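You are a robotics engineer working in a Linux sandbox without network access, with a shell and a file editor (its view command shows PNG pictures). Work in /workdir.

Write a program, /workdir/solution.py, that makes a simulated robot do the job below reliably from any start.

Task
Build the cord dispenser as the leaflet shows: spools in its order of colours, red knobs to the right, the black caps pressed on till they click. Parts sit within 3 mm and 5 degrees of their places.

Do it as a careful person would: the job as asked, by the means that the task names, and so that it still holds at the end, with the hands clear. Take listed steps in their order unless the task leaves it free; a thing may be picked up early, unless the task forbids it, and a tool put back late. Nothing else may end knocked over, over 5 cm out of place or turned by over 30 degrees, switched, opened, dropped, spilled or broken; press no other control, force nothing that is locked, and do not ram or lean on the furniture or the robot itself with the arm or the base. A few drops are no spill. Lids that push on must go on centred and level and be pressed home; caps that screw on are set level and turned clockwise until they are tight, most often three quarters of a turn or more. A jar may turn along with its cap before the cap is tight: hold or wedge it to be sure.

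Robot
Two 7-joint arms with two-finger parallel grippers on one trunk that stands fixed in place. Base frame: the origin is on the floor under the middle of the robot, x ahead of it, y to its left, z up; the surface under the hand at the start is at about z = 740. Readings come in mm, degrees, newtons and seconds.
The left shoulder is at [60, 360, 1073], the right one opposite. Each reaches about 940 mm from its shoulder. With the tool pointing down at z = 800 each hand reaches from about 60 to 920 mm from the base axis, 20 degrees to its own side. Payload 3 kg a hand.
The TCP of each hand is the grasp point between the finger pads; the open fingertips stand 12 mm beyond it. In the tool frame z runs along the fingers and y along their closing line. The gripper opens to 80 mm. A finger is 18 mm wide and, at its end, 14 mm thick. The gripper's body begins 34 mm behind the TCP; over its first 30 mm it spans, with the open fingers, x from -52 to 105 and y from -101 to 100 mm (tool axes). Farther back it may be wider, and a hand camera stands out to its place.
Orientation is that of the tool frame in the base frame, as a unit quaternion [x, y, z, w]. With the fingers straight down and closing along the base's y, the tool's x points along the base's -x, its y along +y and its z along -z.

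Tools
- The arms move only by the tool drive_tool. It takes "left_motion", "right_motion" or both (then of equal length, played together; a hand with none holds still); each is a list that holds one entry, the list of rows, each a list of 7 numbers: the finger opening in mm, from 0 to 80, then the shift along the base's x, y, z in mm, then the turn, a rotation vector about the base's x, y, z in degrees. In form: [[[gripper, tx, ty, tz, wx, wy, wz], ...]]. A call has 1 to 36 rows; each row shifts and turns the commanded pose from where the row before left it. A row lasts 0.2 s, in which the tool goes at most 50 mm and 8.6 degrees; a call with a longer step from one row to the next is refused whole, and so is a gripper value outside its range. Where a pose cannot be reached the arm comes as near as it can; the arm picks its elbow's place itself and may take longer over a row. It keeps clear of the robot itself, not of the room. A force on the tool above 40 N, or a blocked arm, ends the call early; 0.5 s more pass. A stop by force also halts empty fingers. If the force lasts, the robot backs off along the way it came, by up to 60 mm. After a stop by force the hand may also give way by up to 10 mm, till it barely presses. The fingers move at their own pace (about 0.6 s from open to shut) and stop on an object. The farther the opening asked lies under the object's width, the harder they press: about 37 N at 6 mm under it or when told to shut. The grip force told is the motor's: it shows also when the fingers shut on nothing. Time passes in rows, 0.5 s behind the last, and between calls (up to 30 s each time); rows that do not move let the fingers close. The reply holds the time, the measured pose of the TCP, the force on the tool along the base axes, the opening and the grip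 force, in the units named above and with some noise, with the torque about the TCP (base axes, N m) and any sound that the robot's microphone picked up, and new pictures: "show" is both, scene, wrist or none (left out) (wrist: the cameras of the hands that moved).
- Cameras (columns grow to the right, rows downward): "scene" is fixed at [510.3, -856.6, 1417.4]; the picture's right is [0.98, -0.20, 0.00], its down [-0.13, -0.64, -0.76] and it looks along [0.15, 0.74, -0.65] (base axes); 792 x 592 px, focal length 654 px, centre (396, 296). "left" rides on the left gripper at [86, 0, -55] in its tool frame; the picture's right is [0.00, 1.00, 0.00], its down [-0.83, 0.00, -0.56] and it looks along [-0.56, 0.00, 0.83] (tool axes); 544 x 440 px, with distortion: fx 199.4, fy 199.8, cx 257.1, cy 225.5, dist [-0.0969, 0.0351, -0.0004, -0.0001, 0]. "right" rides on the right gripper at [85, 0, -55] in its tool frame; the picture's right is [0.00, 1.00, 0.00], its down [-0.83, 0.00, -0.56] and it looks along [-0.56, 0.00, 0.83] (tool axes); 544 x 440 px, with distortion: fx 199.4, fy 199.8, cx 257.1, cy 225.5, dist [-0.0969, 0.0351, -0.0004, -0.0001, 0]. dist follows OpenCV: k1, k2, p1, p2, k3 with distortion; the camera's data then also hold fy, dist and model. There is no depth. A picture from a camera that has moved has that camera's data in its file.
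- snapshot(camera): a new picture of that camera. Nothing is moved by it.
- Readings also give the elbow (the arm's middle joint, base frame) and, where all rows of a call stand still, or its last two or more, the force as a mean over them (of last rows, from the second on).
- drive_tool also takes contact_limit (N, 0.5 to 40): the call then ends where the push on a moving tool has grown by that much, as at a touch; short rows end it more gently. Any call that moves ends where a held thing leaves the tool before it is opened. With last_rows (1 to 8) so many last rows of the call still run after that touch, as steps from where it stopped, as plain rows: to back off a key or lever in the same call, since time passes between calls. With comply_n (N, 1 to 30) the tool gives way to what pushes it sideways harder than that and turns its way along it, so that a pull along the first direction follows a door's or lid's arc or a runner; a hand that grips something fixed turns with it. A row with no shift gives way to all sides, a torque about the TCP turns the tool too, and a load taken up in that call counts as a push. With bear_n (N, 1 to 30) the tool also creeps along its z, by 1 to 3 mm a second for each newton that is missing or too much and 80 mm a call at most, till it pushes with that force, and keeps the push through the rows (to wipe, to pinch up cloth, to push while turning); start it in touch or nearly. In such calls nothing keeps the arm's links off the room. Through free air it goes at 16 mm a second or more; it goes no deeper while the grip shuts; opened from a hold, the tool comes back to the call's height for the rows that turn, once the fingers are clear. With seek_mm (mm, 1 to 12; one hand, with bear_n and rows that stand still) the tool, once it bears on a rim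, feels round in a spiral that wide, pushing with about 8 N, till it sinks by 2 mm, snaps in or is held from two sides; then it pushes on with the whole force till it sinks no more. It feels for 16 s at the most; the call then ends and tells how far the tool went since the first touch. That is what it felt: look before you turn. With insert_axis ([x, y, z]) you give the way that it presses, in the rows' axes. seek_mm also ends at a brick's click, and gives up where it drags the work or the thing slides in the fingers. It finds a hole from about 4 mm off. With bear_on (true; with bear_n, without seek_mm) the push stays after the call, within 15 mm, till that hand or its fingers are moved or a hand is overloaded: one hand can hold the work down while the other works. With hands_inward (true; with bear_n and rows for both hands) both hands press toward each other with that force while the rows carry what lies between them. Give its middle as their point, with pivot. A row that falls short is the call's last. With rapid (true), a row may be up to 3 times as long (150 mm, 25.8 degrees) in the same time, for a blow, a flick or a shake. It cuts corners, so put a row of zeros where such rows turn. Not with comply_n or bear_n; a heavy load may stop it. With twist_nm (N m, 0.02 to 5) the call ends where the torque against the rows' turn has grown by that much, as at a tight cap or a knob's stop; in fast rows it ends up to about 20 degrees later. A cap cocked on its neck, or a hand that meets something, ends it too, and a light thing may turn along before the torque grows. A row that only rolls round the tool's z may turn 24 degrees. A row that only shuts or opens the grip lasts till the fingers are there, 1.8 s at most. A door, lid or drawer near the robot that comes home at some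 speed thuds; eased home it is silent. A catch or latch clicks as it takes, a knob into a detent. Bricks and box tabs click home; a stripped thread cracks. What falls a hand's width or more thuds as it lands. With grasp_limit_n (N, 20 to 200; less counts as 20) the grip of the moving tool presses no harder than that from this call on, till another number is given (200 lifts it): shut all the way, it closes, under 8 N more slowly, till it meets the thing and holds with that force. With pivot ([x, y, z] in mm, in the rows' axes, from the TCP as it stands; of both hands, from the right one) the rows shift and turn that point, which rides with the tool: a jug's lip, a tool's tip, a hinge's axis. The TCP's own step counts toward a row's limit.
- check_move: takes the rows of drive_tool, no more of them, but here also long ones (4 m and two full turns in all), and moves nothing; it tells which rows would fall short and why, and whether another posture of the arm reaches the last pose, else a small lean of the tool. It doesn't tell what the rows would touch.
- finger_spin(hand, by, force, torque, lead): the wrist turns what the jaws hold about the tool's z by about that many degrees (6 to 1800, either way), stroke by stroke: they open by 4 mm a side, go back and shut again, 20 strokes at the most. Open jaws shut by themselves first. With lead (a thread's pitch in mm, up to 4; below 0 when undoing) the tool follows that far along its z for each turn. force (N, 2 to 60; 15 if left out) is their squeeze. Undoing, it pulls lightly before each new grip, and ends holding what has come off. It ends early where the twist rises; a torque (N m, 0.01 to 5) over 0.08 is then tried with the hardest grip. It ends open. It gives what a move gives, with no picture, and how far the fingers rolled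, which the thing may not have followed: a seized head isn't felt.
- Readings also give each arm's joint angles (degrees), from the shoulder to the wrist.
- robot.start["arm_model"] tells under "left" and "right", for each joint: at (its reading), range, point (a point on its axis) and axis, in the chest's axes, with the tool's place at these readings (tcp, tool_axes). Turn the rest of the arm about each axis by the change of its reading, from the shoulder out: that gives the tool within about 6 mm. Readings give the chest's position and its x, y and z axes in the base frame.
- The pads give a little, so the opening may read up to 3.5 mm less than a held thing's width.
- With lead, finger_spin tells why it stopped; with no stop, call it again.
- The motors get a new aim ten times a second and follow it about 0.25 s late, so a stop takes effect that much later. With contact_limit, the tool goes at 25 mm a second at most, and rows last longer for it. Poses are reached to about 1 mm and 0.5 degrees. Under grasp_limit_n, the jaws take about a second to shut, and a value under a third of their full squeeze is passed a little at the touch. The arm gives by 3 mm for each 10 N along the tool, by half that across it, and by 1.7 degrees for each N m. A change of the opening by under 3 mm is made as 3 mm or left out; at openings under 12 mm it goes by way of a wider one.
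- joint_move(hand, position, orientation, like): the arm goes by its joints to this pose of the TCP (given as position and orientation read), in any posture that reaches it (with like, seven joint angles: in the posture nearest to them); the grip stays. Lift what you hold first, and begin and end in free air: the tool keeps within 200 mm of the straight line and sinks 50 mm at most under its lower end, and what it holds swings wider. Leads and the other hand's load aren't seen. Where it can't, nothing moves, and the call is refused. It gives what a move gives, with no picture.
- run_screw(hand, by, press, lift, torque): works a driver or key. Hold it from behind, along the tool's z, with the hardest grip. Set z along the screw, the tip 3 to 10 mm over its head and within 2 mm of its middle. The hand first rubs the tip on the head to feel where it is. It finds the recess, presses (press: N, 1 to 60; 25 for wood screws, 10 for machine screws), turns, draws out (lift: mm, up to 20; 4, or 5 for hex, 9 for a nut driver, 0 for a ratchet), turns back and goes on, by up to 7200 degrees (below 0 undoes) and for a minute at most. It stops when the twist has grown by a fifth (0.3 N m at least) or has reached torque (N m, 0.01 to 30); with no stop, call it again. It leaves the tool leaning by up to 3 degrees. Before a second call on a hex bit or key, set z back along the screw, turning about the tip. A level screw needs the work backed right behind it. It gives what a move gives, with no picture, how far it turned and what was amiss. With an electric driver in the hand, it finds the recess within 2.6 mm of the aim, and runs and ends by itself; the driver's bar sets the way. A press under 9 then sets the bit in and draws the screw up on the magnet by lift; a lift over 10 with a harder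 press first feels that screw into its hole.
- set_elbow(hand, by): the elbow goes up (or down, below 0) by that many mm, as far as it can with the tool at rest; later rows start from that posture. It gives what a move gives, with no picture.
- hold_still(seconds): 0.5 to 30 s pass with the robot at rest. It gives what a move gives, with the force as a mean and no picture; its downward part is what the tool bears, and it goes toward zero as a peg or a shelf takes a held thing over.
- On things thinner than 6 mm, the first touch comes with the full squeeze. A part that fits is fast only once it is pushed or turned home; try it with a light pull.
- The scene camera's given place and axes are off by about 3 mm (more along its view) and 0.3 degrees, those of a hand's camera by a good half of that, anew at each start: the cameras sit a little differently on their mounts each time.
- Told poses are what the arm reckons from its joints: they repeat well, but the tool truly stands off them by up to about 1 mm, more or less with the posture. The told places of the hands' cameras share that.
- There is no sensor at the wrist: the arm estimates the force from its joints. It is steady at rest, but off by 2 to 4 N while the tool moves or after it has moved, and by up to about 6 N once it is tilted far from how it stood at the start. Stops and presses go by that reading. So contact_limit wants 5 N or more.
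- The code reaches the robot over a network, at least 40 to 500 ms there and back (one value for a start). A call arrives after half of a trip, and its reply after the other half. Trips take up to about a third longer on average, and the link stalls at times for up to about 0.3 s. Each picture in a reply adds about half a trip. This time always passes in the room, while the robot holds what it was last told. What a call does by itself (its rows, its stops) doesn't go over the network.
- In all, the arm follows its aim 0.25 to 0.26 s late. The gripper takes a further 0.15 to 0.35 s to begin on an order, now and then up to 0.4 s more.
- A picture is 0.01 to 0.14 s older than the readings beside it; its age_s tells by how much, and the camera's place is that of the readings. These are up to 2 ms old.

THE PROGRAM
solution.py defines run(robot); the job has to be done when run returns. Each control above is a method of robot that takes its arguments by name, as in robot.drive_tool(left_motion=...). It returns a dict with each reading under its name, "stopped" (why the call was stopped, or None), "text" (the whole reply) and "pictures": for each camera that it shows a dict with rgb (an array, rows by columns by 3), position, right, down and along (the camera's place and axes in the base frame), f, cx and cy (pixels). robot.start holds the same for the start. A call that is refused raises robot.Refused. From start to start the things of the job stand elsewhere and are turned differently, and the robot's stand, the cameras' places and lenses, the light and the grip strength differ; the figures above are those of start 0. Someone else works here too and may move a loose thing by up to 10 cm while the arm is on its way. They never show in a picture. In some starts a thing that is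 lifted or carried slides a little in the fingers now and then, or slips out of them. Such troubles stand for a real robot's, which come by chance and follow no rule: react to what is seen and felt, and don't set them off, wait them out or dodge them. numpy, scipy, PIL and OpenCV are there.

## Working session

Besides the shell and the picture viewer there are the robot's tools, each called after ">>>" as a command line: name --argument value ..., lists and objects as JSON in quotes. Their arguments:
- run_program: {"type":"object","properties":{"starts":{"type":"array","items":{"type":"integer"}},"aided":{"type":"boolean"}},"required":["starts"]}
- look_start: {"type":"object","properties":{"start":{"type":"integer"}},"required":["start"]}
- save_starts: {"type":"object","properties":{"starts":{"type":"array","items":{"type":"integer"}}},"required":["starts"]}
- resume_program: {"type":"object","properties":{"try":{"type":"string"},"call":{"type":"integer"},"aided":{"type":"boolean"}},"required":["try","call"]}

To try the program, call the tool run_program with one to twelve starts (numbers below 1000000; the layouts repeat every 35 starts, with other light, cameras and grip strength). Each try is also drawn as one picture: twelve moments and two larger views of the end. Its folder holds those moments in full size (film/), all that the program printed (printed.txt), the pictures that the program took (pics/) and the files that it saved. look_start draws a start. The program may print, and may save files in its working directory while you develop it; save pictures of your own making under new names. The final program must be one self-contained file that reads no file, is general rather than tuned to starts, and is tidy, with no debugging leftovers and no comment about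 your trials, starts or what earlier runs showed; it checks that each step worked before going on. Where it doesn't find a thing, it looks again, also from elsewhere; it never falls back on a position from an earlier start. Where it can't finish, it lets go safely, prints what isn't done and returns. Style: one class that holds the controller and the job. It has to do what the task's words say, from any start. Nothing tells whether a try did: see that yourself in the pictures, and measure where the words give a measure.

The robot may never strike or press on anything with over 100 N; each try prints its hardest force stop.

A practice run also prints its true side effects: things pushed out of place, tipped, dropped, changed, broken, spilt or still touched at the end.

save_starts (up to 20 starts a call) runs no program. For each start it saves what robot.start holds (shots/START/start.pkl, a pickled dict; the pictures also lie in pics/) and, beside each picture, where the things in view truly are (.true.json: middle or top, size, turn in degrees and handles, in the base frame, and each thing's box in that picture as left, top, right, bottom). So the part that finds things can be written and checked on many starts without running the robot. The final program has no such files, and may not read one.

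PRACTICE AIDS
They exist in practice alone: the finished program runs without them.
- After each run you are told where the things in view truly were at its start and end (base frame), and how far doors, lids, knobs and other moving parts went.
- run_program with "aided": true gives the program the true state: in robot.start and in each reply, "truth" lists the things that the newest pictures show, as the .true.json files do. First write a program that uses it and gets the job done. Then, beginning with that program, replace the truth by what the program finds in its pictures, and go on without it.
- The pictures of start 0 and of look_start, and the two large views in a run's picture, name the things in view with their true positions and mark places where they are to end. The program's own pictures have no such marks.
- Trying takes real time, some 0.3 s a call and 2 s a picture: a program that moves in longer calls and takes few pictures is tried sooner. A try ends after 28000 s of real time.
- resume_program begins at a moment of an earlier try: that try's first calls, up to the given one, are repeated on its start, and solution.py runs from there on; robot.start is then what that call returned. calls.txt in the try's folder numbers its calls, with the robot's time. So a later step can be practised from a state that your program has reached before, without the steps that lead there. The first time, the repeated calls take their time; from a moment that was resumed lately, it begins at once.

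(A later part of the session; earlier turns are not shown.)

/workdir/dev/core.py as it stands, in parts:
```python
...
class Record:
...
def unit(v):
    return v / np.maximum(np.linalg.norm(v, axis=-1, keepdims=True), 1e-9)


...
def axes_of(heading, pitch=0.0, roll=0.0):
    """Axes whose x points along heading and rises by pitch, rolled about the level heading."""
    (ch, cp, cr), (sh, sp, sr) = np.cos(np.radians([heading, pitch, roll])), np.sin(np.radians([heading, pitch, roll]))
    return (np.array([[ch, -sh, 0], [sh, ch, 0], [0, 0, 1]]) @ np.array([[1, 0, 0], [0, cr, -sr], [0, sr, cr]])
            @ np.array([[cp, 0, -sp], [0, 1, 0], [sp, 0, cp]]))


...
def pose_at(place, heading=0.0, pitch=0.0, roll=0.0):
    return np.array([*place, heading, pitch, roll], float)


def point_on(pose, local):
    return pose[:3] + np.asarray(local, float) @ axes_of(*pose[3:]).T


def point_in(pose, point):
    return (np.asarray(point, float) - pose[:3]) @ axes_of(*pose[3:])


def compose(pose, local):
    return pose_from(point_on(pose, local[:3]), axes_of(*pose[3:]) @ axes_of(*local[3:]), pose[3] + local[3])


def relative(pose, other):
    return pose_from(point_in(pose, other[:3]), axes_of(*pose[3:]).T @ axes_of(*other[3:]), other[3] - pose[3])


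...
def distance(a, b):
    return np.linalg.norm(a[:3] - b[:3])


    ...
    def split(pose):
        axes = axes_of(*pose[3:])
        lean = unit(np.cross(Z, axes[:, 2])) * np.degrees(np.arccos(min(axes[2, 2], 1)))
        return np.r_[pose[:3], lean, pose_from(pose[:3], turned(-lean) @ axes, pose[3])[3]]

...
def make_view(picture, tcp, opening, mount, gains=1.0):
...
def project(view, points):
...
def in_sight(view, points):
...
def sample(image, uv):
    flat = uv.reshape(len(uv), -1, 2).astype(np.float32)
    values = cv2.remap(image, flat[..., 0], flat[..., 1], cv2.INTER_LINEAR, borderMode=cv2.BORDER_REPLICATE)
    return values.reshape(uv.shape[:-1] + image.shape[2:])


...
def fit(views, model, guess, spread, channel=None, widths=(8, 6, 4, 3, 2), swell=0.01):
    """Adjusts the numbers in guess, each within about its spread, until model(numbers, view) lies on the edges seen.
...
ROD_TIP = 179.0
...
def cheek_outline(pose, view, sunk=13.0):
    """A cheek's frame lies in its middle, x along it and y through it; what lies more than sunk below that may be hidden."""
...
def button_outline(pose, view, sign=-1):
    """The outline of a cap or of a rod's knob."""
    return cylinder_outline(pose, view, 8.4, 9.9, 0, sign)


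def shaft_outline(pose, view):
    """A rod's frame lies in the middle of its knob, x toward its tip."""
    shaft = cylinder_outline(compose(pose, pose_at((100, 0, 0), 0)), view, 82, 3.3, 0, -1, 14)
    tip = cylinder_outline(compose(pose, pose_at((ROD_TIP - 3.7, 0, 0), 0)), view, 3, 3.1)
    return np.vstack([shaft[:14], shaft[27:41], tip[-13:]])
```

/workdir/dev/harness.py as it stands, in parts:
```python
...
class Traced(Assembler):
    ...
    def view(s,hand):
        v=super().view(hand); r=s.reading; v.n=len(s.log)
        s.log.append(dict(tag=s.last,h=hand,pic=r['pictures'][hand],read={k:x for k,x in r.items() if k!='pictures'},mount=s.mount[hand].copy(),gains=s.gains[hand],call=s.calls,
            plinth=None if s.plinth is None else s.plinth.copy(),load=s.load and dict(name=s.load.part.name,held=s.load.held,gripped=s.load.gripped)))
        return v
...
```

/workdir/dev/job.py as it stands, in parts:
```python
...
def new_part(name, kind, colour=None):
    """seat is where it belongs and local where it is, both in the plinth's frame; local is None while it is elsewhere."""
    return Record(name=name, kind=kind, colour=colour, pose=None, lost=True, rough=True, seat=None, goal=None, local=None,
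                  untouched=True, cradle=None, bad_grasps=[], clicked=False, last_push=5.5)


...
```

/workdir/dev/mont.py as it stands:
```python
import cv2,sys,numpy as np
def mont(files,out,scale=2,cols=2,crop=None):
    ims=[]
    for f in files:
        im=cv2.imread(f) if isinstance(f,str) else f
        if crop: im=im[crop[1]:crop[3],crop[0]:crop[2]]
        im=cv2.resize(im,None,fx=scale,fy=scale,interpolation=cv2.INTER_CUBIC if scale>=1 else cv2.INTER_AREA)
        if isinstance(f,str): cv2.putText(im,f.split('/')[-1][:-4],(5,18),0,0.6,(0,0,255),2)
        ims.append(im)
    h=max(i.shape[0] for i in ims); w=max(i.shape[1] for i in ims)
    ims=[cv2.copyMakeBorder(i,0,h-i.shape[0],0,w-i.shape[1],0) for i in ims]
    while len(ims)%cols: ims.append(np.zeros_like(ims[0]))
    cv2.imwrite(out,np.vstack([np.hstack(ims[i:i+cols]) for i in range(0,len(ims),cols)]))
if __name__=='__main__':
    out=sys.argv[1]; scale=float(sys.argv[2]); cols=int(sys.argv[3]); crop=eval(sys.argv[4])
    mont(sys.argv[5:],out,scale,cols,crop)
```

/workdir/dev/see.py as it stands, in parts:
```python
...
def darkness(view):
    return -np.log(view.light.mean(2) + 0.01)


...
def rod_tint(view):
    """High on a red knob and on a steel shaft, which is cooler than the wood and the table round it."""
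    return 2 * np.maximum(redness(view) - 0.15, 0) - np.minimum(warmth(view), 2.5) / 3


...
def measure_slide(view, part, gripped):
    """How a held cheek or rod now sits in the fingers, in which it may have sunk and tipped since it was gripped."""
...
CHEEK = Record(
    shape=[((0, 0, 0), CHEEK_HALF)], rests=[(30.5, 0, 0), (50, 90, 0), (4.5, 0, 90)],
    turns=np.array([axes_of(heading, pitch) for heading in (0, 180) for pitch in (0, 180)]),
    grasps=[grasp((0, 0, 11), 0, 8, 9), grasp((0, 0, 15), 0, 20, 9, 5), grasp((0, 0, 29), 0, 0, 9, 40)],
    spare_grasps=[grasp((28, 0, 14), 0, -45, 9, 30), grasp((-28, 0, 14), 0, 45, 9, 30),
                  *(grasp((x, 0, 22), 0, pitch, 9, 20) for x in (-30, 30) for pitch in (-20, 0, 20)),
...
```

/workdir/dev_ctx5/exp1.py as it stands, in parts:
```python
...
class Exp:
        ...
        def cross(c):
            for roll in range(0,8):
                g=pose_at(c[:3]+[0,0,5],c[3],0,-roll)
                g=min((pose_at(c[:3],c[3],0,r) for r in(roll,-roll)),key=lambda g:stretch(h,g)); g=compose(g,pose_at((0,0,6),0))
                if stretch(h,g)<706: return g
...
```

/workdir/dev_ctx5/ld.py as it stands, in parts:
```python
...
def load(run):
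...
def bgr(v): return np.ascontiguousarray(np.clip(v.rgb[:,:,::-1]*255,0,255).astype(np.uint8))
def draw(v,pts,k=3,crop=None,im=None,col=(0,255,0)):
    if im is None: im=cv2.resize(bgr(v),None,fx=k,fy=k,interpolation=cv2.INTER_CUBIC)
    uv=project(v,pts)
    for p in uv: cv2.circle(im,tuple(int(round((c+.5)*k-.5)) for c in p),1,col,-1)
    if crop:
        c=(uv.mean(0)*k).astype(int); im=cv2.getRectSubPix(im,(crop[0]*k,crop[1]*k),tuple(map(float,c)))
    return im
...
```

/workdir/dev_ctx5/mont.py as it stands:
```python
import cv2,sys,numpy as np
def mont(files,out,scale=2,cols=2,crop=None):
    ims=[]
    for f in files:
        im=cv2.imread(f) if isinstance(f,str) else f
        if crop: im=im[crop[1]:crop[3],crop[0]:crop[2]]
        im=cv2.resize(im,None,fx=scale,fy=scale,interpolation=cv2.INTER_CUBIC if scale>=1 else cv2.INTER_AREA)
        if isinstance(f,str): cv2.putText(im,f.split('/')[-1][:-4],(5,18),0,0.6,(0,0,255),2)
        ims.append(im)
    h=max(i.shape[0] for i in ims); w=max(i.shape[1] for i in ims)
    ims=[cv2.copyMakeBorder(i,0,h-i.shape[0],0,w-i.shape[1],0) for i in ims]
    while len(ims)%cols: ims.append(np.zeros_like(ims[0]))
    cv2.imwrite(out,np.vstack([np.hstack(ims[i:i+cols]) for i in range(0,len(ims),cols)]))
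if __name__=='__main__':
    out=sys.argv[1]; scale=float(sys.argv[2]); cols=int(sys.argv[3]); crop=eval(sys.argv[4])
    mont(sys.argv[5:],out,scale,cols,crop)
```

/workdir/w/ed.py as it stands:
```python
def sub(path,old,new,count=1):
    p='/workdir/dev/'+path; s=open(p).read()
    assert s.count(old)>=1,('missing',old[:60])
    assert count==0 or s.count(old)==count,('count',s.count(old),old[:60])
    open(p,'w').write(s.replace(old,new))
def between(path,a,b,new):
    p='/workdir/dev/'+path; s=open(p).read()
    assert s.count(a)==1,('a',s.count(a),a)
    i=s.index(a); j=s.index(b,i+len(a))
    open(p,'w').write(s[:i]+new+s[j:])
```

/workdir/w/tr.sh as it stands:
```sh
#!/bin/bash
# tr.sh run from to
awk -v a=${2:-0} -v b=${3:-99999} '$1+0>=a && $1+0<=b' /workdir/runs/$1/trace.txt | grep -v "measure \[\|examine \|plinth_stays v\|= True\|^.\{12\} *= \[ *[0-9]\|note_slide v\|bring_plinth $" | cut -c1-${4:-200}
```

```bash
cd /workdir; bash w/tr.sh 039_start9 250 312 230
```

```text
 250  716.6   = [v95 v96] plinth [686.9 -18.3 768.2 -90.6] true-est [ 0.1 -0.7 -0.4] red [-45.3 -28.   14.5   0. ] orange [  0.5 -28.   14.5   0. ] yellow [ 46.4 -28.   14.5   0. ] green [-45.7  28.   14.5   0. ] blue [-0.7 28.  1
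 250  716.6  locate second rod
 253  726.0   =  [ 722.6 -385.3  761.3   93.1   -0.8    0. ] true-est [-0.6 -1.  -3.1] yaw 180.0 tilt 93
 253  726.0  fetch second rod [right] [[ 88.8  28.   13.9 180.    0.    0. ] [295.8  28.   13.9 180.    0.    0. ]]
 253  726.0   close_on second rod plan(right [ -7.   0.   3. 180. -50.   0.] at [ 723.  -392.2  764.4  -86.9  -49.2    0. ] cost 29)
 258  740.4      OFF right aim [ 722.4 -391.3  762.6  -87.1  -49.2   -0.1] by [ 1.6 -0.7  3.1  0.4  0.1  0.2] j [-14.  56.   0.  81.  50.  70.  43.] 
 259  741.7      OFF right aim [ 721.7 -391.4  761.7  -87.2  -49.3   -0.2] by [ 1.2 -0.8  4.1  0.1  0.1  0.2] j [-14.  56.   0.  82.  50.  70.  43.] 
 260  743.1      OFF right aim [ 721.8 -391.4  760.7  -87.   -49.3   -0.2] by [ 1.1 -0.8  5.1 -0.2  0.1  0.3] j [-14.  56.   0.  82.  50.  70.  43.] 
 261  745.3    =  w 18.6
 262  746.6   = right
 262  746.6  back_plinth second rod
 263  751.4   put_finger left [-78.30 28.00 31.90]
 270  763.6    OFF right aim [ 711.9 -321.6  786.5  -90.6  -50.1   -0. ] by [-1.2  0.5 -4.1  0.1 -0.1 -0. ] j [-9. 49.  2. 93. 57. 63. 44.] 
 270  763.6   measure_slide v101  -> [[   1.6    0.1   -9.5 -180.8  -61.6    0. ] 0.74]
 270  763.6   =  held-gripped [ -1.   -0.1  -2.9  -0.5 -11.5   0.6] true-est [-1.8  0.3 16.7] yaw 178.0 tilt 92
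 272  767.3  thread second rod 295.80
 273  771.3     right [ 712.1 -275.4  787.5  -90.7  -61.4    0.5] F [3.5, -4.5, 1.5] w 18.6 stopped in row 16 (right hand): the force on the tool changed by as mu 
 277  784.5   let_go [ 714.  -107.3  782.1   89.4    0.     0. ] [ 88.8  28.   13.9 180.    0.    0. ]
 278  788.5  centre_rod second rod 3.00
 278  788.5   see_plinth right
 279  792.9      OFF left aim [ 520.  430. 1000.   -0.    0.    0.] by [-0.2  2.8 -0.2  0.1 -0.  -0.3] j [ 19. -10. -28. 140.  -6.  49.  -5.] 
 280  799.5      OFF right aim [675.  -43.  878.6  64.4   0.    0. ] by [-2.5  3.2  0.6 -0.3 -0.2 -0.1] j [ 24.  38.   5.  93.  -4.  50. -34.] 
 281  802.8    = [v102 v103] plinth [687.3 -14.2 768.2 -89.7] true-est [ 0.7 -0.8 -0.3] red [-45.  -28.   14.5   0. ] orange [  0.8 -28.   14.5   0. ] yellow [ 45.9 -28.   14.5   0. ] green [-45.   28.   14.5   0. ] blue [-0.3 28.
 281  802.8   locate second rod
 284  811.2    survey 0
 286  819.0       OFF left aim [700. 130. 970.  -0. -12.   0.] by [ 0.1  3.   0.3  0.3  0.1 -0.2] j [ 30.  37. -15.  80.  13.  76.  12.] 
 287  822.1     = [v107 v108 v109]
 293  845.8    survey 1
 296  855.9     = [v115 v116 v117]
 303  882.5    survey 2
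 306  894.0     = [v124 v125 v126]
 308  905.8    =  [ 730.8 -227.6  752.8  106.3   25.7    0. ] true-est [ 1.6 -0.3 -1.5] yaw -152.0 tilt 65
 308  905.8   SETBACK the rod is not in its holes
 308  905.8 recover 
 310  908.6 set_rod second rod
 310  908.6  see_plinth left
```

```bash
cd /workdir; cat dev/ld.py; cat > w/q.py <<'E'
import sys; sys.path.insert(0,'/workdir/dev')
from ld import *
from harness import *
V=load('039_start9')
v=V[101]
L=pickle.load(open('/workdir/runs/039_start9/data.pkl','rb'))[101]['load']
print(L)
part=new_part('r',ROD,'red')
g=L['gripped']
down=-axes_of(*v.hand[3:])[2]*[1,0,1]
def held(numbers):
    sunk, tipped, ahead, aside, askew = numbers
    return compose(pose_at(sunk * down + ahead * np.cross(Y, down) + aside * Y, askew, tipped), g)
def model(numbers, view):
    pose = compose(view.hand, held(numbers))
    return np.vstack([button_outline(pose, view), shaft_outline(pose, view)])
v.blocks=[]
for sunk,t in product((0,4),(0,-2,2,4,7,11,16)):
    print(sunk,t,fit([v], model, [sunk, t, 0, 0, 0], [3, 2, 0.5, 0.7, 0.5], rod_tint, (6, 4, 3, 2), 0.3))
cv2.imwrite('/workdir/w/a.png',cv2.resize(bgr(v),None,fx=1.5,fy=1.5))
E
python3 w/q.py
```

```text
import pickle,sys,glob,time
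sys.path.insert(0,'/workdir/dev')
from job import *
from mont import mont
np.set_printoptions(precision=2,suppress=True,linewidth=200)
def load(run):
    d=pickle.load(open(f'/workdir/runs/{run}/data.pkl','rb')); gains={}; mounts={}
    for e in d:
        if e['h'] not in gains: gains[e['h']]=white_balance(e['pic'])
        mounts[e['h']]=e['mount']
    for e in d:
        r=e['read']; h=e['h']
        e['v']=make_view(e['pic'],r[h+'_position'],r[h+'_grip_width'],mounts[h],e.get('gains',gains[h])); e['truth']=r.get('truth') or []
    return d
def true(d,name):
    out=[]
    for e in d:
        for t in e['truth']:
            if t['name']==name and not any(np.linalg.norm(np.subtract(t['centre'],o[:3]))<3 for o in out): out.append(pose_at(t['centre'],t['yaw']))
    return out
def bgr(v): return np.ascontiguousarray(np.clip(v.rgb[:,:,::-1]*255,0,255).astype(np.uint8))
def draw(v,pts,k=3,crop=None,im=None,col=(0,255,0)):
    if im is None: im=cv2.resize(bgr(v),None,fx=k,fy=k,interpolation=cv2.INTER_CUBIC)
    uv=project(v,pts)
    for p in uv: cv2.circle(im,tuple(int(round((c+.5)*k-.5)) for c in p),1,col,-1)
    if crop:
        c=(uv.mean(0)*k).astype(int); im=cv2.getRectSubPix(im,(crop[0]*k,crop[1]*k),tuple(map(float,c)))
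    return im
S18=[f'018_start{s}' for s in (1,2,4,6,7,8,9,10,11,12,13,15)]
{'name': 'the second rod', 'held': array([  -1.3,   -0. ,   -8.4, -180. ,  -50.1,    0. ]), 'gripped': array([  -1.3,   -0. ,   -8.4, -180. ,  -50.1,    0. ])}Traceback (most recent call last):
  File "/workdir/w/q.py", line 10, in <module>
    down=-axes_of(*v.hand[3:])[2]*[1,0,1]
                   ^^^^^^
AttributeError: 'dict' object has no attribute 'hand'
```

```bash
cd /workdir; sed -i "s/^v=V\[101\]/v=V[101]['v']/" w/q.py; python3 w/q.py
```

```text
{'name': 'the second rod', 'held': array([  -1.3,   -0. ,   -8.4, -180. ,  -50.1,    0. ]), 'gripped': array([  -1.3,   -0. ,   -8.4, -180. ,  -50.1,    0. ])}
0 0 (array([-1.6,  1.8, -0.3, -0.1, -0.6]), np.float64(0.5747126436781609))
0 -2 (array([-1.9,  1. , -0.3, -0.1, -0.6]), np.float64(0.5862068965517241))
0 2 (array([-1.1,  2.8, -0.4, -0.1, -0.6]), np.float64(0.5287356321839081))
0 4 (array([-1. ,  3.1, -0.4, -0.1, -0.6]), np.float64(0.5402298850574713))
0 7 (array([-1.5,  2.5, -0.3, -0.1, -0.7]), np.float64(0.5977011494252874))
0 11 (array([ 1.6, 11.5, -0.3,  0.1, -0.8]), np.float64(0.735632183908046))
0 16 (array([ 5.5, 14.3, -0.2,  0.3, -0.7]), np.float64(0.7586206896551724))
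4 0 (array([-0.9,  2.3, -0.4, -0. , -0.6]), np.float64(0.5402298850574713))
4 -2 (array([-1.4,  1.2, -0.3, -0.1, -0.6]), np.float64(0.5862068965517241))
4 2 (array([-0.7,  2.8, -0.4, -0. , -0.6]), np.float64(0.5402298850574713))
4 4 (array([-1.2,  2.2, -0.3, -0.1, -0.7]), np.float64(0.5287356321839081))
4 7 (array([ 1.3, 10.2, -0.3,  0.1, -0.8]), np.float64(0.6436781609195402))
4 11 (array([ 3.5, 12.3, -0.3,  0.2, -0.8]), np.float64(0.735632183908046))
4 16 (array([ 6.6, 14.9, -0.2,  0.3, -0.8]), np.float64(0.7471264367816092))
```

View /workdir/w/a.png

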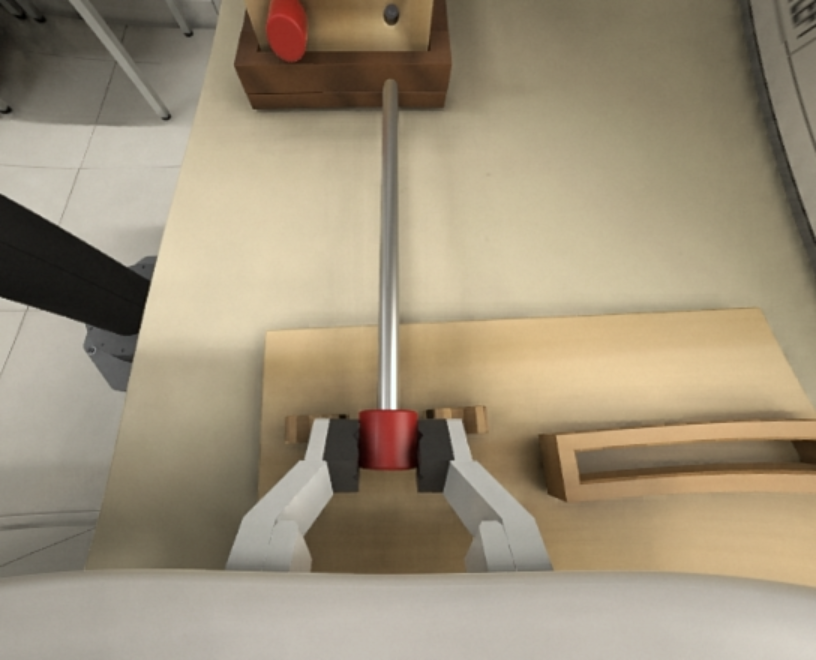

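```bash
cd /workdir; for f in runs/0[23]*/trace.txt; do grep -B3 "thread .* rod 295" $f | grep -h "held-gripped" | sed "s|^|$(basename $(dirname $f)) |"; done | sed 's/  */ /g' | awk '{print}' > w/b1.txt; wc -l w/b1.txt; python3 - <<'E'
import re,numpy as np
for l in open('/workdir/w/b1.txt'):
    m=re.search(r'held-gripped \[(.*?)\] true-est \[(.*?)\] yaw (\S+) tilt (\S+)',l)
    if not m: continue
    a=np.array(m[1].split(),float); b=np.array(m[2].split(),float)
    if abs(a[4])>0.8 or np.abs(b[1:]).max()>2.5: print(l.split()[0],l.split()[1],a,b,m[4])
E
```

```text
41 w/b1.txt
036_start26 317 [ 0.3 -0.1  0.9  0.3  5.9 -0.4] [-1.4  0.1 -9.4] 90
039_start22 308 [-0.1  0.2 -0.1 -0.3 -1.1  0.3] [-0.5  0.4 -0.4] 91
039_start9 270 [ -1.   -0.1  -2.9  -0.5 -11.5   0.6] [-1.8  0.3 16.7] 92
```

```bash
cd /workdir; bash w/tr.sh 036_start26 305 335 200; cat > w/q.py <<'E'
import sys; sys.path.insert(0,'/workdir/dev')
from ld import *
import glob,os
ims=[]
for run in ['036_start26','036_start25','036_start27','036_start28','036_start29','036_start30']:
    D=load(run)
    for e in D:
        if e['load'] and 'rod' in e['load']['name'] and e['tag']=='set_rod':
            v=e['v']; p=compose(v.hand,e['load']['gripped'])
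            ims.append(draw(v,point_on(p,[(179,0,0)]),3,(70,90)))
cv2.imwrite('/workdir/w/a.png',np.vstack([np.hstack(ims[:6]),np.hstack(ims[6:12])]))
E
python3 w/q.py
```

```text
 307  801.1    =  w 18.7
 308  802.2   = right
 308  802.2  back_plinth second rod
 309  806.0   put_finger left [-78.30 28.00 31.90]
 317  818.3   measure_slide v113 -> [[  -3.2    0.1   -7.  -179.5  -44.2    0. ] 0.85]
 317  818.3   =  held-gripped [ 0.3 -0.1  0.9  0.3  5.9 -0.4] true-est [-1.4  0.1 -9.4] yaw 180.0 tilt 90
 318  820.1  thread second rod 295.80
 319  822.8     right [ 697.5 -314.7  785.4  -91.   -43.9   -0.3] F [2.4, -1.6, -2.1] w 18.7 stopped in row 11 (right hand): the force on the tool changed by as mu 
 321  825.8     right [ 698.  -312.4  787.7  -90.4  -44.6   -0.7] F [2.0, -1.3, 0.6] w 18.7 stopped in row 5 (right hand): the force on the tool changed by as muc 
 323  829.0     right [ 698.3 -310.   783.7  -90.5  -44.1   -0.1] F [1.1, 0.1, -1.0] w 18.7 stopped in row 6 (right hand): the force on the tool changed by as muc 
 325  832.1     right [ 700.3 -309.4  785.2  -90.5  -44.1   -0.6] F [2.3, -3.5, -0.6] w 18.7 stopped in row 5 (right hand): the force on the tool changed by as muc 
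 327  835.2     right [ 695.4 -307.2  785.1  -90.3  -44.3   -0.2] F [1.4, -2.1, -0.1] w 18.7 stopped in row 5 (right hand): the force on the tool changed by as muc 
 329  838.4     right [ 700.2 -305.4  788.4  -90.8  -44.4   -0.2] F [1.9, -1.6, -0.6] w 18.7 stopped in row 5 (right hand): the force on the tool changed by as muc 
 331  841.6     right [ 695.3 -304.6  782.5  -90.4  -43.9   -0.6] F [1.3, -1.7, -2.2] w 18.7 stopped in row 5 (right hand): the force on the tool changed by as muc 
 333  844.6     right [ 695.7 -303.6  787.7  -90.4  -44.5   -0.4] F [2.3, -0.9, -1.2] w 18.7 stopped in row 5 (right hand): the force on the tool changed by as muc 
 335  848.1     right [ 701.2 -301.8  783.6  -90.5  -43.5   -0.5] F [2.2, -1.4, -1.9] w 18.7 stopped in row 6 (right hand): the force on the tool changed by as muc Traceback (most recent call last):
  File "/workdir/w/q.py", line 11, in <module>
    cv2.imwrite('/workdir/w/a.png',np.vstack([np.hstack(ims[:6]),np.hstack(ims[6:12])]))
                                                                 ~~~~~~~~~^^^^^^^^^^^
    return _nx.concatenate(arrs, 1, dtype=dtype, casting=casting)
           ~~~~~~~~~~~~~~~^^^^^^^^^^^^^^^^^^^^^^^^^^^^^^^^^^^^^^^
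ValueError: need at least one array to concatenate
```

View /workdir/w/a.png

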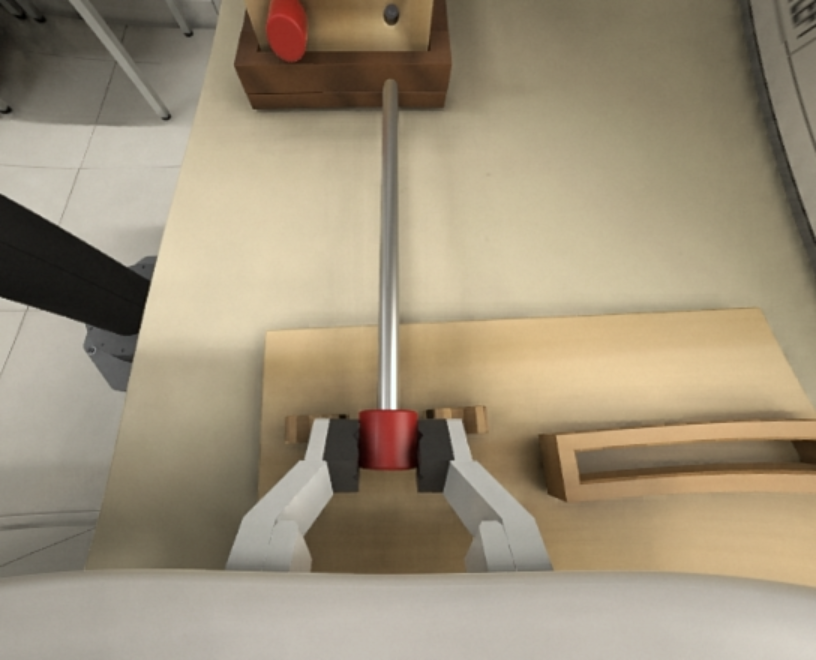

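```bash
cd /workdir; cat > w/q.py <<'E'
import sys; sys.path.insert(0,'/workdir/dev')
from ld import *
import glob,os
ims=[]
for run in ['036_start26','036_start25','036_start27','036_start28','036_start29','036_start30','039_start1','039_start5','039_start22','039_start9']:
    D=load(run)
    for e in D:
        if e['load'] and 'rod' in e['load']['name'] and e['tag']!='set_down':
            v=e['v']; p=compose(v.hand,e['load']['gripped']); v.blocks=[]
            part=new_part('r',ROD,'red'); h,sc=measure_slide(v,part,e['load']['gripped'])
            print(run,e['call'],e['tag'],relative(e['load']['gripped'],h),round(sc,2))
            ims.append(draw(v,point_on(p,[(179,0,0)]),3,(60,80)))
while len(ims)%7: ims.append(ims[0]*0)
cv2.imwrite('/workdir/w/a.png',np.vstack([np.hstack(ims[i:i+7]) for i in range(0,len(ims),7)]))
E
python3 w/q.py
```

```text
036_start26 260 back_plinth [-2.87  0.25  2.18 -0.17 -1.37  0.2 ] 0.18
036_start26 268 set_rod [-0.   -0.09 -0.    0.75 -0.01 -0.9 ] 0.87
036_start26 288 back_plinth [-3.   -0.03  2.41 -0.06 -0.82  0.07] 0.23
036_start26 309 back_plinth [ -1.69  -0.12  -1.59   0.07 -17.27  -0.09] 0.26
036_start26 317 set_rod [ 0.26 -0.12  0.86  0.35  5.94 -0.42] 0.85
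036_start26 392 back_plinth [-2.66  1.03  2.14  0.18 -0.51 -0.22] 0.21
036_start26 397 set_rod [-0.    0.01 -0.    0.76 -0.01 -0.9 ] 0.82
039_start1 238 back_plinth [-3.28 -2.35  2.14 -0.89 -3.71  1.05] 0.2
039_start1 274 back_plinth [-2.78 -1.62  2.51 -0.51  0.93  0.61] 0.15
039_start1 282 set_rod [-0.   -0.17 -0.   -0.12 -0.    0.14] 0.83
039_start1 299 back_plinth [-2.76  0.13  2.35 -0.13  0.25  0.15] 0.13
039_start1 306 set_rod [-0.    0.16 -0.   -0.02 -0.    0.03] 0.83
039_start5 205 back_plinth [ -4.79   0.62   2.01   0.17 -12.27  -0.21] 0.43
039_start5 253 back_plinth [ -0.42  -0.3   -1.6    0.05 -11.43  -0.06] 0.31
039_start5 258 set_rod [-0.   -0.13 -0.    0.49 -0.   -0.59] 0.86
039_start5 274 back_plinth [-2.75  0.    2.09  0.   -1.45 -0.  ] 0.02
039_start5 279 set_rod [-0.    0.15 -0.   -0.18 -0.    0.21] 0.77
039_start22 254 back_plinth [ 0.22  1.1   0.63 -0.21  4.73  0.25] 0.33
039_start22 260 set_rod [-0.   -0.14 -0.   -0.46 -0.    0.55] 0.82
039_start22 277 back_plinth [-3.37  0.01  2.64 -0.08 -1.31  0.09] 0.16
039_start22 301 back_plinth [-3.15  0.04  2.78 -0.03  1.01  0.04] 0.18
039_start22 308 set_rod [-0.08  0.19 -0.07 -0.29 -1.14  0.35] 0.71
039_start9 215 back_plinth [-2.56 -1.61  2.11 -1.08 -0.28  1.29] 0.42
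039_start9 221 set_rod [-0.   -0.19 -0.   -0.83 -0.01  1.  ] 0.89
039_start9 237 back_plinth [-2.78 -0.02  2.39  0.02  0.41 -0.02] 0.18
039_start9 263 back_plinth [ 0.  0.  0.  0.  0. -0.] 0.0
039_start9 270 set_rod [ -1.02  -0.11  -2.94  -0.53 -11.48   0.64] 0.74
039_start9 339 back_plinth [-2.73  0.    2.52 -0.01  1.27  0.01] 0.17
039_start9 345 set_rod [-0.   -0.   -0.   -0.69 -0.    0.82] 0.75
```

View /workdir/w/a.png

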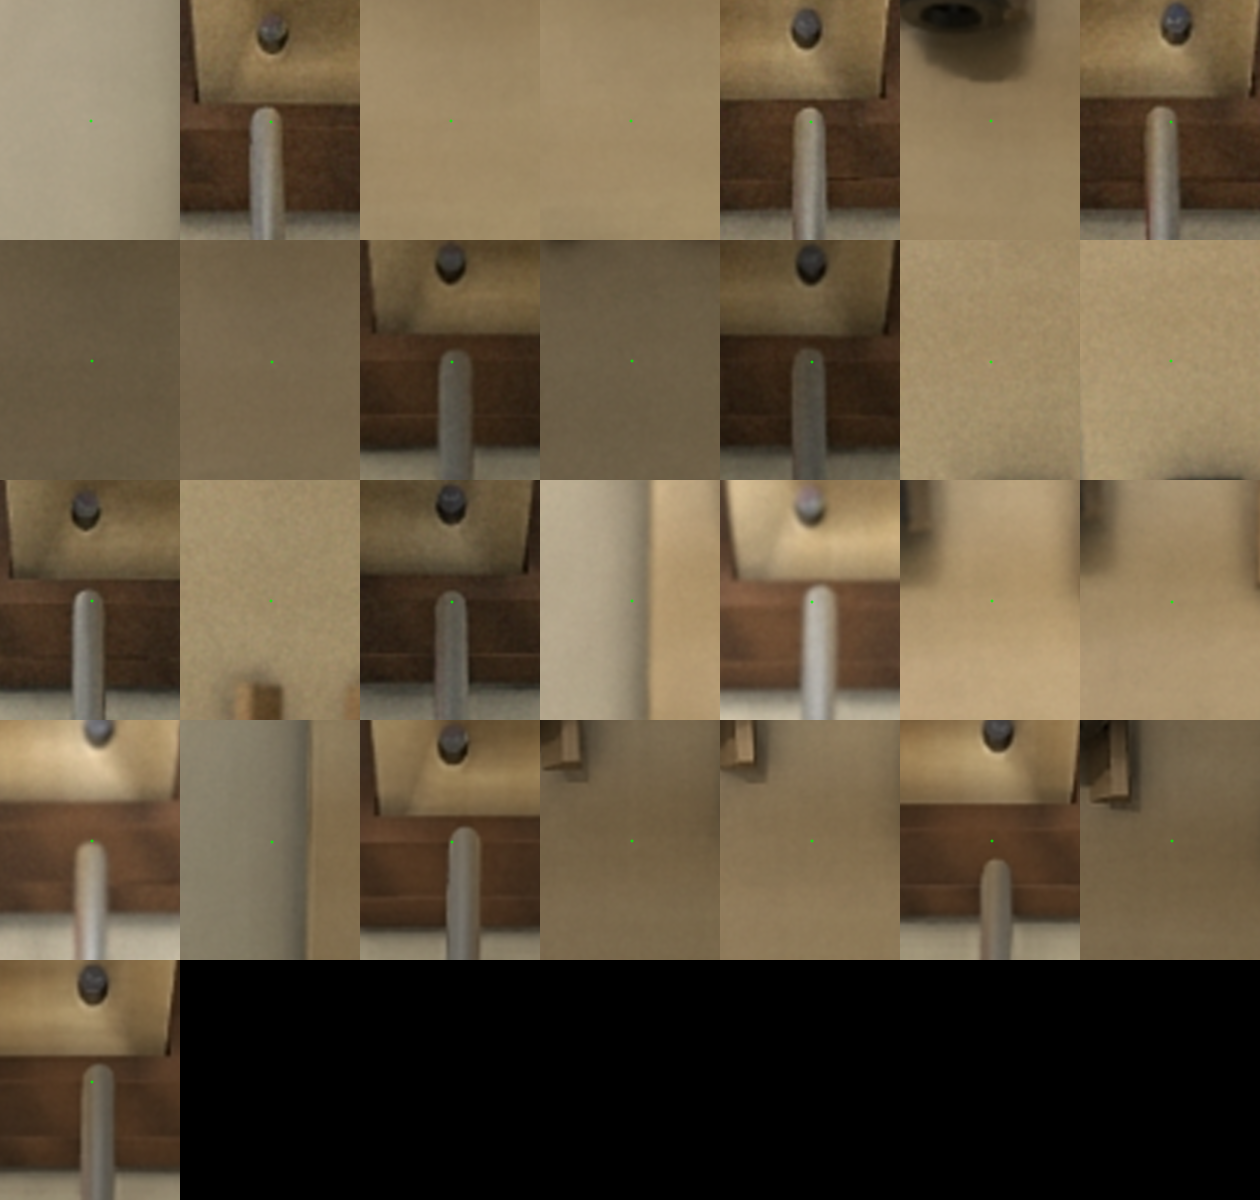

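```bash
cd /workdir; cat > w/q.py <<'E'
import sys; sys.path.insert(0,'/workdir/dev')
from ld import *
import glob,os
out=[]
for f in sorted(glob.glob('/workdir/runs/0[23]*/data.pkl')):
    run=f.split('/')[-2]
    try: D=load(run)
    except Exception as e: continue
    for e in D:
        L=e.get('load')
        if L and 'rod' in L['name'] and e['tag'] in('set_rod','set_down') and e['h']=='right' and len(L['gripped'])==6:
            v=e['v']; p=compose(v.hand,L['gripped'])
            T=[t for t in e['truth'] if t['name']=='spool rod']
            if not T: continue
            t=min(T,key=lambda t:distance(np.array(t['centre']),point_on(p,(85,0,0))))
            out.append((run,e['call'],e['tag'],v,L['gripped'],t))
pickle.dump(out,open('/workdir/w/rodviews.pkl','wb')); print(len(out))
E
python3 w/q.py; cat > w/t_rod.py <<'E'
import sys; sys.path.insert(0,'/workdir/dev')
from ld import *
part=new_part('r',ROD,'red'); E=[]
for run,call,tag,v,g,t in pickle.load(open('/workdir/w/rodviews.pkl','rb')):
    v.blocks=[]; h,sc=measure_slide(v,part,g)
    e=point_in(compose(v.hand,h),t['centre'])-(85,0,0); e0=point_in(compose(v.hand,g),t['centre'])-(85,0,0); E.append(e)
    if abs(e[2])>1.3 or abs(e0[2])>1.5 or sc<0.62 or abs(e[1])>1.2: print(run,call,tag,'est',relative(g,h)[[2,4]],round(sc,2),'err',e,'raw',e0)
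print(len(E),np.median(E,0))
E
python3 w/t_rod.py
```

```text
bash: 11247 Killed                     python3 w/q.py
Traceback (most recent call last):
  File "/workdir/w/t_rod.py", line 4, in <module>
    for run,call,tag,v,g,t in pickle.load(open('/workdir/w/rodviews.pkl','rb')):
                                          ~~~~^^^^^^^^^^^^^^^^^^^^^^^^^^^^^^^^
FileNotFoundError: [Errno 2] No such file or directory: '/workdir/w/rodviews.pkl'
```

```bash
cd /workdir; cat > w/q.py <<'E'
import sys; sys.path.insert(0,'/workdir/dev')
from ld import *
import glob,os
out=[]
for f in sorted(glob.glob('/workdir/runs/0[23]*/data.pkl')):
    run=f.split('/')[-2]
    D=pickle.load(open(f,'rb'))
    for e in D:
        L=e.get('load')
        if L and 'rod' in L['name'] and e['tag'] in('set_rod','set_down') and e['h']=='right' and len(L['gripped'])==6:
            r=e['read']; h='right'
            v=make_view(e['pic'],r[h+'_position'],r[h+'_grip_width'],e['mount'],e.get('gains',1.0)); p=compose(v.hand,L['gripped'])
            T=[t for t in r.get('truth') or [] if t['name']=='spool rod']
            if not T: continue
            t=min(T,key=lambda t:distance(np.array(t['centre']),point_on(p,(85,0,0))))
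            out.append((run,e['call'],e['tag'],v,L['gripped'],t))
    del D
pickle.dump(out,open('/workdir/w/rodviews.pkl','wb')); print(len(out))
E
python3 w/q.py; python3 w/t_rod.py
```

```text
81
023_start3 463 set_rod est [-3.91  0.45] 0.86 err [ 0.04 -0.01  1.24] raw [ 0.06 -0.21 -2.  ]
025_start3 257 set_down est [-4.61  0.97] 0.78 err [-0.38 -0.44  3.71] raw [-0.4  -0.14  0.53]
025_start3 282 set_down est [-11.4  -11.59] 0.77 err [-3.36  0.63 24.57] raw [-0.79 -0.1  -3.73]
025_start3 307 set_down est [-4.51 -0.14] 0.78 err [ 0.51 -0.09  4.04] raw [ 0.5   0.01 -0.68]
025_start3 330 set_down est [-5.51  1.14] 0.8 err [ 0.35 -0.33  4.4 ] raw [ 0.3  -0.15  0.59]
025_start3 354 set_down est [-4.41  0.67] 0.8 err [-0.46  0.23  3.17] raw [-0.48  0.94 -0.26]
028_start0 193 set_down est [-3.99  0.49] 0.8 err [0.8  0.72 3.46] raw [0.76 1.7  0.19]
028_start0 242 set_rod est [-3.02  0.45] 0.7 err [0.34 0.2  2.3 ] raw [ 0.33  0.87 -0.06]
028_start5 189 set_down est [-2.94  1.04] 0.83 err [ 0.07 -0.29  1.75] raw [0.1  0.11 0.35]
033_start11 188 set_rod est [-0.   -0.01] 0.87 err [-1.01 -1.44  0.47] raw [-1.05 -3.06  0.42]
036_start26 317 set_rod est [0.86 5.94] 0.85 err [-1.35  0.26 -9.22] raw [-0.59  0.65  0.35]
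036_start26 341 set_down est [-0.09 -1.77] 0.78 err [-0.84 -0.12  0.01] raw [-0.99  0.79 -2.67]
039_start1 262 set_down est [-2.93  4.24] 0.61 err [-0.82 -0.52 -5.82] raw [-0.2   0.18 -2.51]
039_start22 308 set_rod est [-0.07 -1.14] 0.71 err [-0.53  0.39 -0.35] raw [-0.63  0.17 -2.1 ]
039_start5 241 set_down est [-0.62  7.85] 0.55 err [-2.05 -0.44 -9.46] raw [-0.84  0.35  1.34]
039_start9 270 set_rod est [ -2.94 -11.48] 0.74 err [-1.78  0.46 16.68] raw [-1.15 -0.43 -3.16]
039_start9 325 set_down est [ 0. -0.] 0.68 err [ 0.97  0.14 -1.87] raw [ 0.97  0.16 -1.87]
81 [ 0.13 -0.22  0.33]
```

```bash
cd /workdir; cat > w/q.py <<'E'
import sys; sys.path.insert(0,'/workdir/dev')
from ld import *
part=new_part('r',ROD,'red'); ims=[]
for run,call,tag,v,g,t in pickle.load(open('/workdir/w/rodviews.pkl','rb')):
    if (run,call) in [('023_start3',463),('025_start3',257),('025_start3',282),('028_start0',193),('028_start0',242),('039_start1',262),('039_start5',241)]:
        v.blocks=[]; h,sc=measure_slide(v,part,g); p=compose(v.hand,h)
        o=np.vstack([button_outline(p,v),shaft_outline(p,v)])
        im=draw(v,o[:,:3],2); ims.append(im[:720,420:610]); print(run,call,v.hand,g)
cv2.imwrite('/workdir/w/a.png',np.hstack(ims))
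E
python3 w/q.py
```

```text
023_start3 463 [ 574.7  -468.8   785.9   -90.69  -50.13   -0.11] [  -2.15   -0.     -7.   -180.    -50.17    0.  ]
025_start3 257 [ 625.9  -589.5   809.7  -100.61  -49.93    0.11] [  -2.45   -0.     -7.74 -180.    -50.01    0.  ]
025_start3 282 [ 626.9  -590.1   809.6   -99.46  -49.81   -0.11] [  -2.47   -0.     -7.27 -180.    -49.85    0.  ]
028_start0 193 [ 638.9  -512.    809.3   -88.03  -49.69    0.12] [  -2.64   -0.     -7.4  -180.    -49.5     0.  ]
028_start0 242 [ 677.1  -375.1   785.    -90.48  -50.15    0.18] [  -1.96   -0.     -7.17 -180.    -50.05    0.  ]
039_start1 262 [ 631.1  -442.5   812.2   -91.42   -9.93   -0.08] [   1.2     0.     -5.3  -180.    -10.11    0.  ]
039_start5 241 [ 638.3  -438.9   810.8   -93.39  -10.34    0.37] [   0.06    0.     -5.21 -180.    -10.34    0.  ]
```

View /workdir/w/a.png

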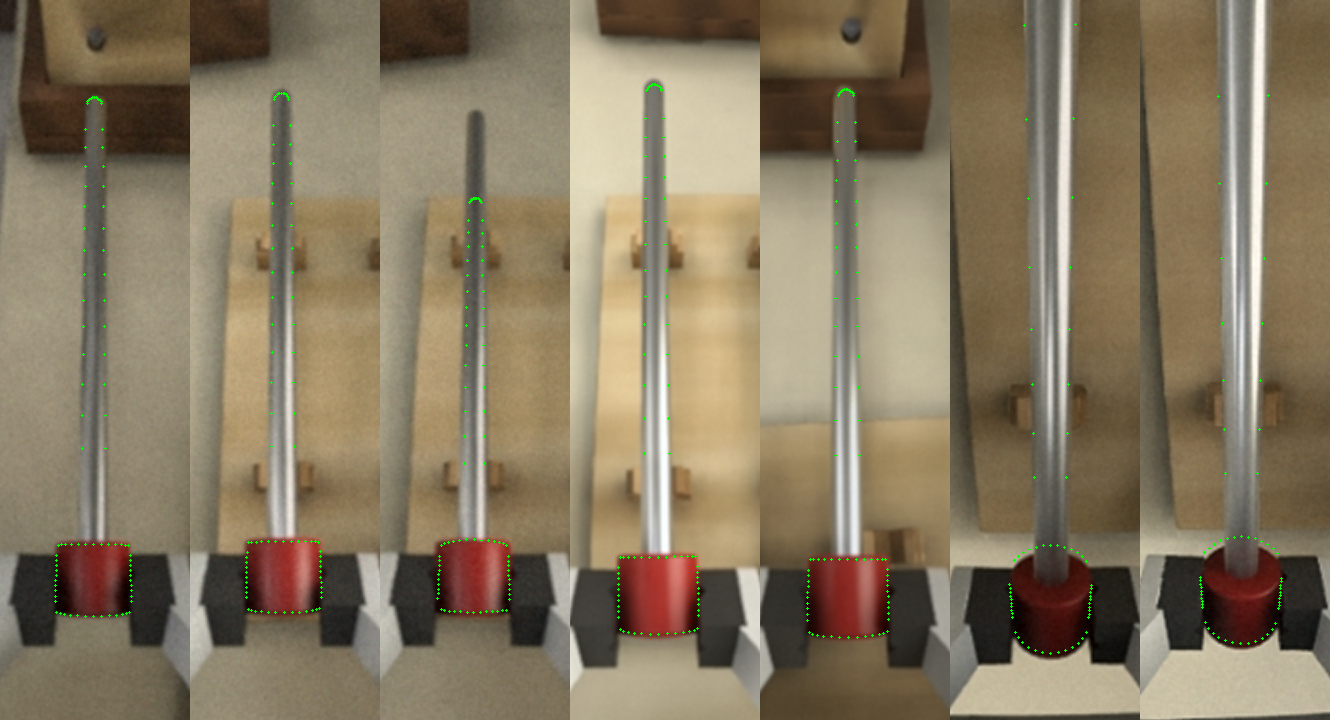

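```bash
cd /workdir/w; python3 - <<'E'
from ed import *
between('see.py','def measure_slide(view, part, gripped):','# --------------------------------------------------------------------- parts','''def tip_shows(view, rod):
    """How clearly a shaft shows just short of this rod's tip, and no longer just beyond it."""
    line = point_on(rod, np.outer(ROD_TIP + np.r_[-28:-3:3, 8:21:1.5], X))
    aside = 6.5 * unit(np.cross(axes_of(*rod[3:])[:, 0], view.eye - line))
    middle, *sides = (np.log(sample(view.light, project(view, line + k * aside)) + 0.01) for k in (0, 1, -1))
    stands_out = np.clip(np.linalg.norm(middle - sides, axis=2).min(0) / 0.4, 0, 1)
    return (stands_out[:9].mean() - stands_out[9:].mean()) * in_sight(view, line).all()


def measure_slide(view, part, gripped):
    """How a held cheek or rod now sits in the fingers, in which it may have sunk and tipped since it was gripped."""
    down = -axes_of(*view.hand[3:])[2] * [1, 0, 1]

    def held(sunk, tipped, ahead=0.0, aside=0.0, askew=0.0):
        return compose(pose_at(sunk * down + ahead * np.cross(Y, down) + aside * Y, askew, tipped), gripped)

    def model(numbers, view):
        pose = compose(view.hand, held(*numbers))
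        if part.kind is CHEEK:
            return cheek_outline(pose, view, np.inf)
        return np.vstack([button_outline(pose, view), shaft_outline(pose, view)])

    def likeliest(fits):
        return max(fits, key=lambda found: found[1] - 0.004 * np.abs(found[0][:2]).sum())

    if part.kind is CHEEK:
        (sunk, tipped, *_), score = likeliest(
            fit([view], model, [*start, 0, 0, 0], [3, 2, 0.5, 0.7, 0.5], None, (6, 4, 3, 2), 0.3)
            for start in product((0, 5, 10, 15, 20), (0, -6, 6)))
        return held(sunk * (abs(sunk) > 3.5), tipped * (abs(tipped) > 5)), score
    fits = [fit([view], model, [0, tipped, 0, 0, 0], [0.5, 2, 0.5, 0.7, 0.5], rod_tint, (6, 4, 3, 2), 0.3)
            for tipped in (0, -2, 2, 4, 7, 10, 13, 16)]
    (sunk, tipped, _, aside, askew), score = likeliest(
        (numbers, (score + tip_shows(view, compose(view.hand, held(*numbers)))) / 2) for numbers, score in fits)
    slid = abs(sunk + ROD_TIP * np.radians(tipped)) > 3
    return held(sunk * slid, tipped * slid, 0, aside, askew), score


''')
E
cd ..; python3 w/t_rod.py
```

```text
023_start3 463 set_rod est [-0. -0.] 0.76 err [ 0.06 -0.12 -2.  ] raw [ 0.06 -0.21 -2.  ]
025_start1 225 set_down est [-0.42  2.57] 0.75 err [-0.59 -0.06 -2.85] raw [-0.42 -0.93  0.51]
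025_start3 282 set_down est [-1.39 -3.49] 0.57 err [-0.62  0.56  2.8 ] raw [-0.79 -0.1  -3.73]
025_start3 307 set_down est [-1.11 -1.09] 0.73 err [ 0.53 -0.11  2.05] raw [ 0.5   0.01 -0.68]
028_start4 310 set_rod est [-0. -0.] 0.6 err [ 0.54 -0.71 -0.04] raw [ 0.54 -0.18 -0.04]
028_start5 189 set_down est [-0.03  2.75] 0.66 err [-0.14 -0.36 -3.7 ] raw [0.1  0.11 0.35]
033_start11 188 set_rod est [-0.   -0.01] 0.84 err [-1.01 -1.36  0.47] raw [-1.05 -3.06  0.42]
033_start9 199 set_rod est [-0. -0.] 0.61 err [-0.95  0.29 -0.25] raw [-0.95  0.31 -0.25]
036_start26 341 set_down est [-0.11 -1.76] 0.85 err [-0.84 -0.13  0.02] raw [-0.99  0.79 -2.67]
039_start1 262 set_down est [-1.52  6.06] 0.3 err [-1.36 -0.54 -9.87] raw [-0.2   0.18 -2.51]
039_start22 308 set_rod est [-0.19 -1.1 ] 0.75 err [-0.54  0.37 -0.29] raw [-0.63  0.17 -2.1 ]
039_start5 241 set_down est [-0.23  8.31] 0.26 err [ -2.23  -0.46 -10.51] raw [-0.84  0.35  1.34]
039_start9 270 set_rod est [ 0.11 -2.24] 0.73 err [-0.91  0.08  0.02] raw [-1.15 -0.43 -3.16]
039_start9 325 set_down est [-1.18  5.14] 0.34 err [ 0.08 -0.01 -8.35] raw [ 0.97  0.16 -1.87]
81 [ 0.08 -0.23  0.29]
```

```bash
cd /workdir; cat > w/t_rod2.py <<'E'
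import sys; sys.path.insert(0,'/workdir/dev')
from ld import *
import see
def ms(view,gripped,mode):
    down = -axes_of(*view.hand[3:])[2] * [1, 0, 1]
    def held(sunk, tipped, ahead=0.0, aside=0.0, askew=0.0):
        return compose(pose_at(sunk * down + ahead * np.cross(Y, down) + aside * Y, askew, tipped), gripped)
    def model(numbers, view):
        pose = compose(view.hand, held(*numbers))
        o=np.vstack([button_outline(pose, view), shaft_outline(pose, view)])
        o[:,9]=0
        return o
    def ch(view): return np.dstack([rod_tint(view),darkness(view)/mode])
    fits = [fit([view], model, [0, tipped, 0, 0, 0], [0.5, 2, 0.5, 0.7, 0.5], ch, (6, 4, 3, 2), 0.3) for tipped in (0, -2, 2, 4, 7, 10, 13, 16)]
    (sunk, tipped, _, aside, askew), score = max(((numbers, (score + tip_shows(view, compose(view.hand, held(*numbers)))) / 2) for numbers, score in fits),key=lambda found: found[1] - 0.004 * np.abs(found[0][:2]).sum())
    return held(sunk , tipped , 0, aside, askew), score
R=pickle.load(open('/workdir/w/rodviews.pkl','rb'))
for mode in (2,4):
  E=[]
  for run,call,tag,v,g,t in R:
    v.blocks=[]; h,sc=ms(v,g,mode)
    e=point_in(compose(v.hand,h),t['centre'])-(85,0,0); e0=point_in(compose(v.hand,g),t['centre'])-(85,0,0)
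    if sc>0.55: E.append(e)
    if abs(e[2])>1.3 or sc<0.6 or abs(e[1])>1.2: print(run,call,tag,'est',relative(g,h)[[2,4]],round(sc,2),'err',e,'raw',e0)
  print(len(E),np.median(E,0),np.std(E,0))
E
python3 w/t_rod2.py
```

```text
025_start1 225 set_down est [-0.18  2.1 ] 0.79 err [-0.56 -0.21 -2.4 ] raw [-0.42 -0.93  0.51]
025_start1 250 set_down est [-0.31  2.32] 0.81 err [ 0.11 -0.06 -3.  ] raw [ 0.27 -0.48  0.14]
025_start3 330 set_down est [-0.7  -0.12] 0.88 err [ 0.3  -0.53  1.46] raw [ 0.3  -0.15  0.59]
028_start5 189 set_down est [0.3  1.63] 0.73 err [-0.03 -0.4  -2.37] raw [0.1  0.11 0.35]
039_start1 262 set_down est [-1.15  4.78] 0.35 err [-1.07 -0.66 -8.38] raw [-0.2   0.18 -2.51]
039_start5 241 set_down est [-0.21 -0.11] 0.34 err [-0.84  0.24  1.71] raw [-0.84  0.35  1.34]
039_start9 325 set_down est [-1.04  0.94] 0.4 err [ 0.86 -0.06 -2.24] raw [ 0.97  0.16 -1.87]
78 [ 0.12 -0.21  0.51] [0.56 0.42 0.74]
025_start1 225 set_down est [-0.13  2.23] 0.77 err [-0.57 -0.13 -2.65] raw [-0.42 -0.93  0.51]
025_start3 330 set_down est [-0.55 -0.19] 0.88 err [ 0.31 -0.42  1.42] raw [ 0.3  -0.15  0.59]
028_start5 189 set_down est [0.18 2.66] 0.73 err [-0.14 -0.37 -3.77] raw [0.1  0.11 0.35]
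033_start11 188 set_rod est [ 0.03 -0.28] 0.76 err [-1.01 -1.26  0.82] raw [-1.05 -3.06  0.42]
039_start1 262 set_down est [-1.17  5.37] 0.31 err [-1.21 -0.6  -9.22] raw [-0.2   0.18 -2.51]
039_start5 241 set_down est [0.03 7.89] 0.36 err [ -2.15  -0.48 -10.16] raw [-0.84  0.35  1.34]
039_start9 325 set_down est [-1.11  0.09] 0.41 err [ 0.96  0.04 -0.9 ] raw [ 0.97  0.16 -1.87]
78 [ 0.15 -0.26  0.52] [0.56 0.46 0.76]
```

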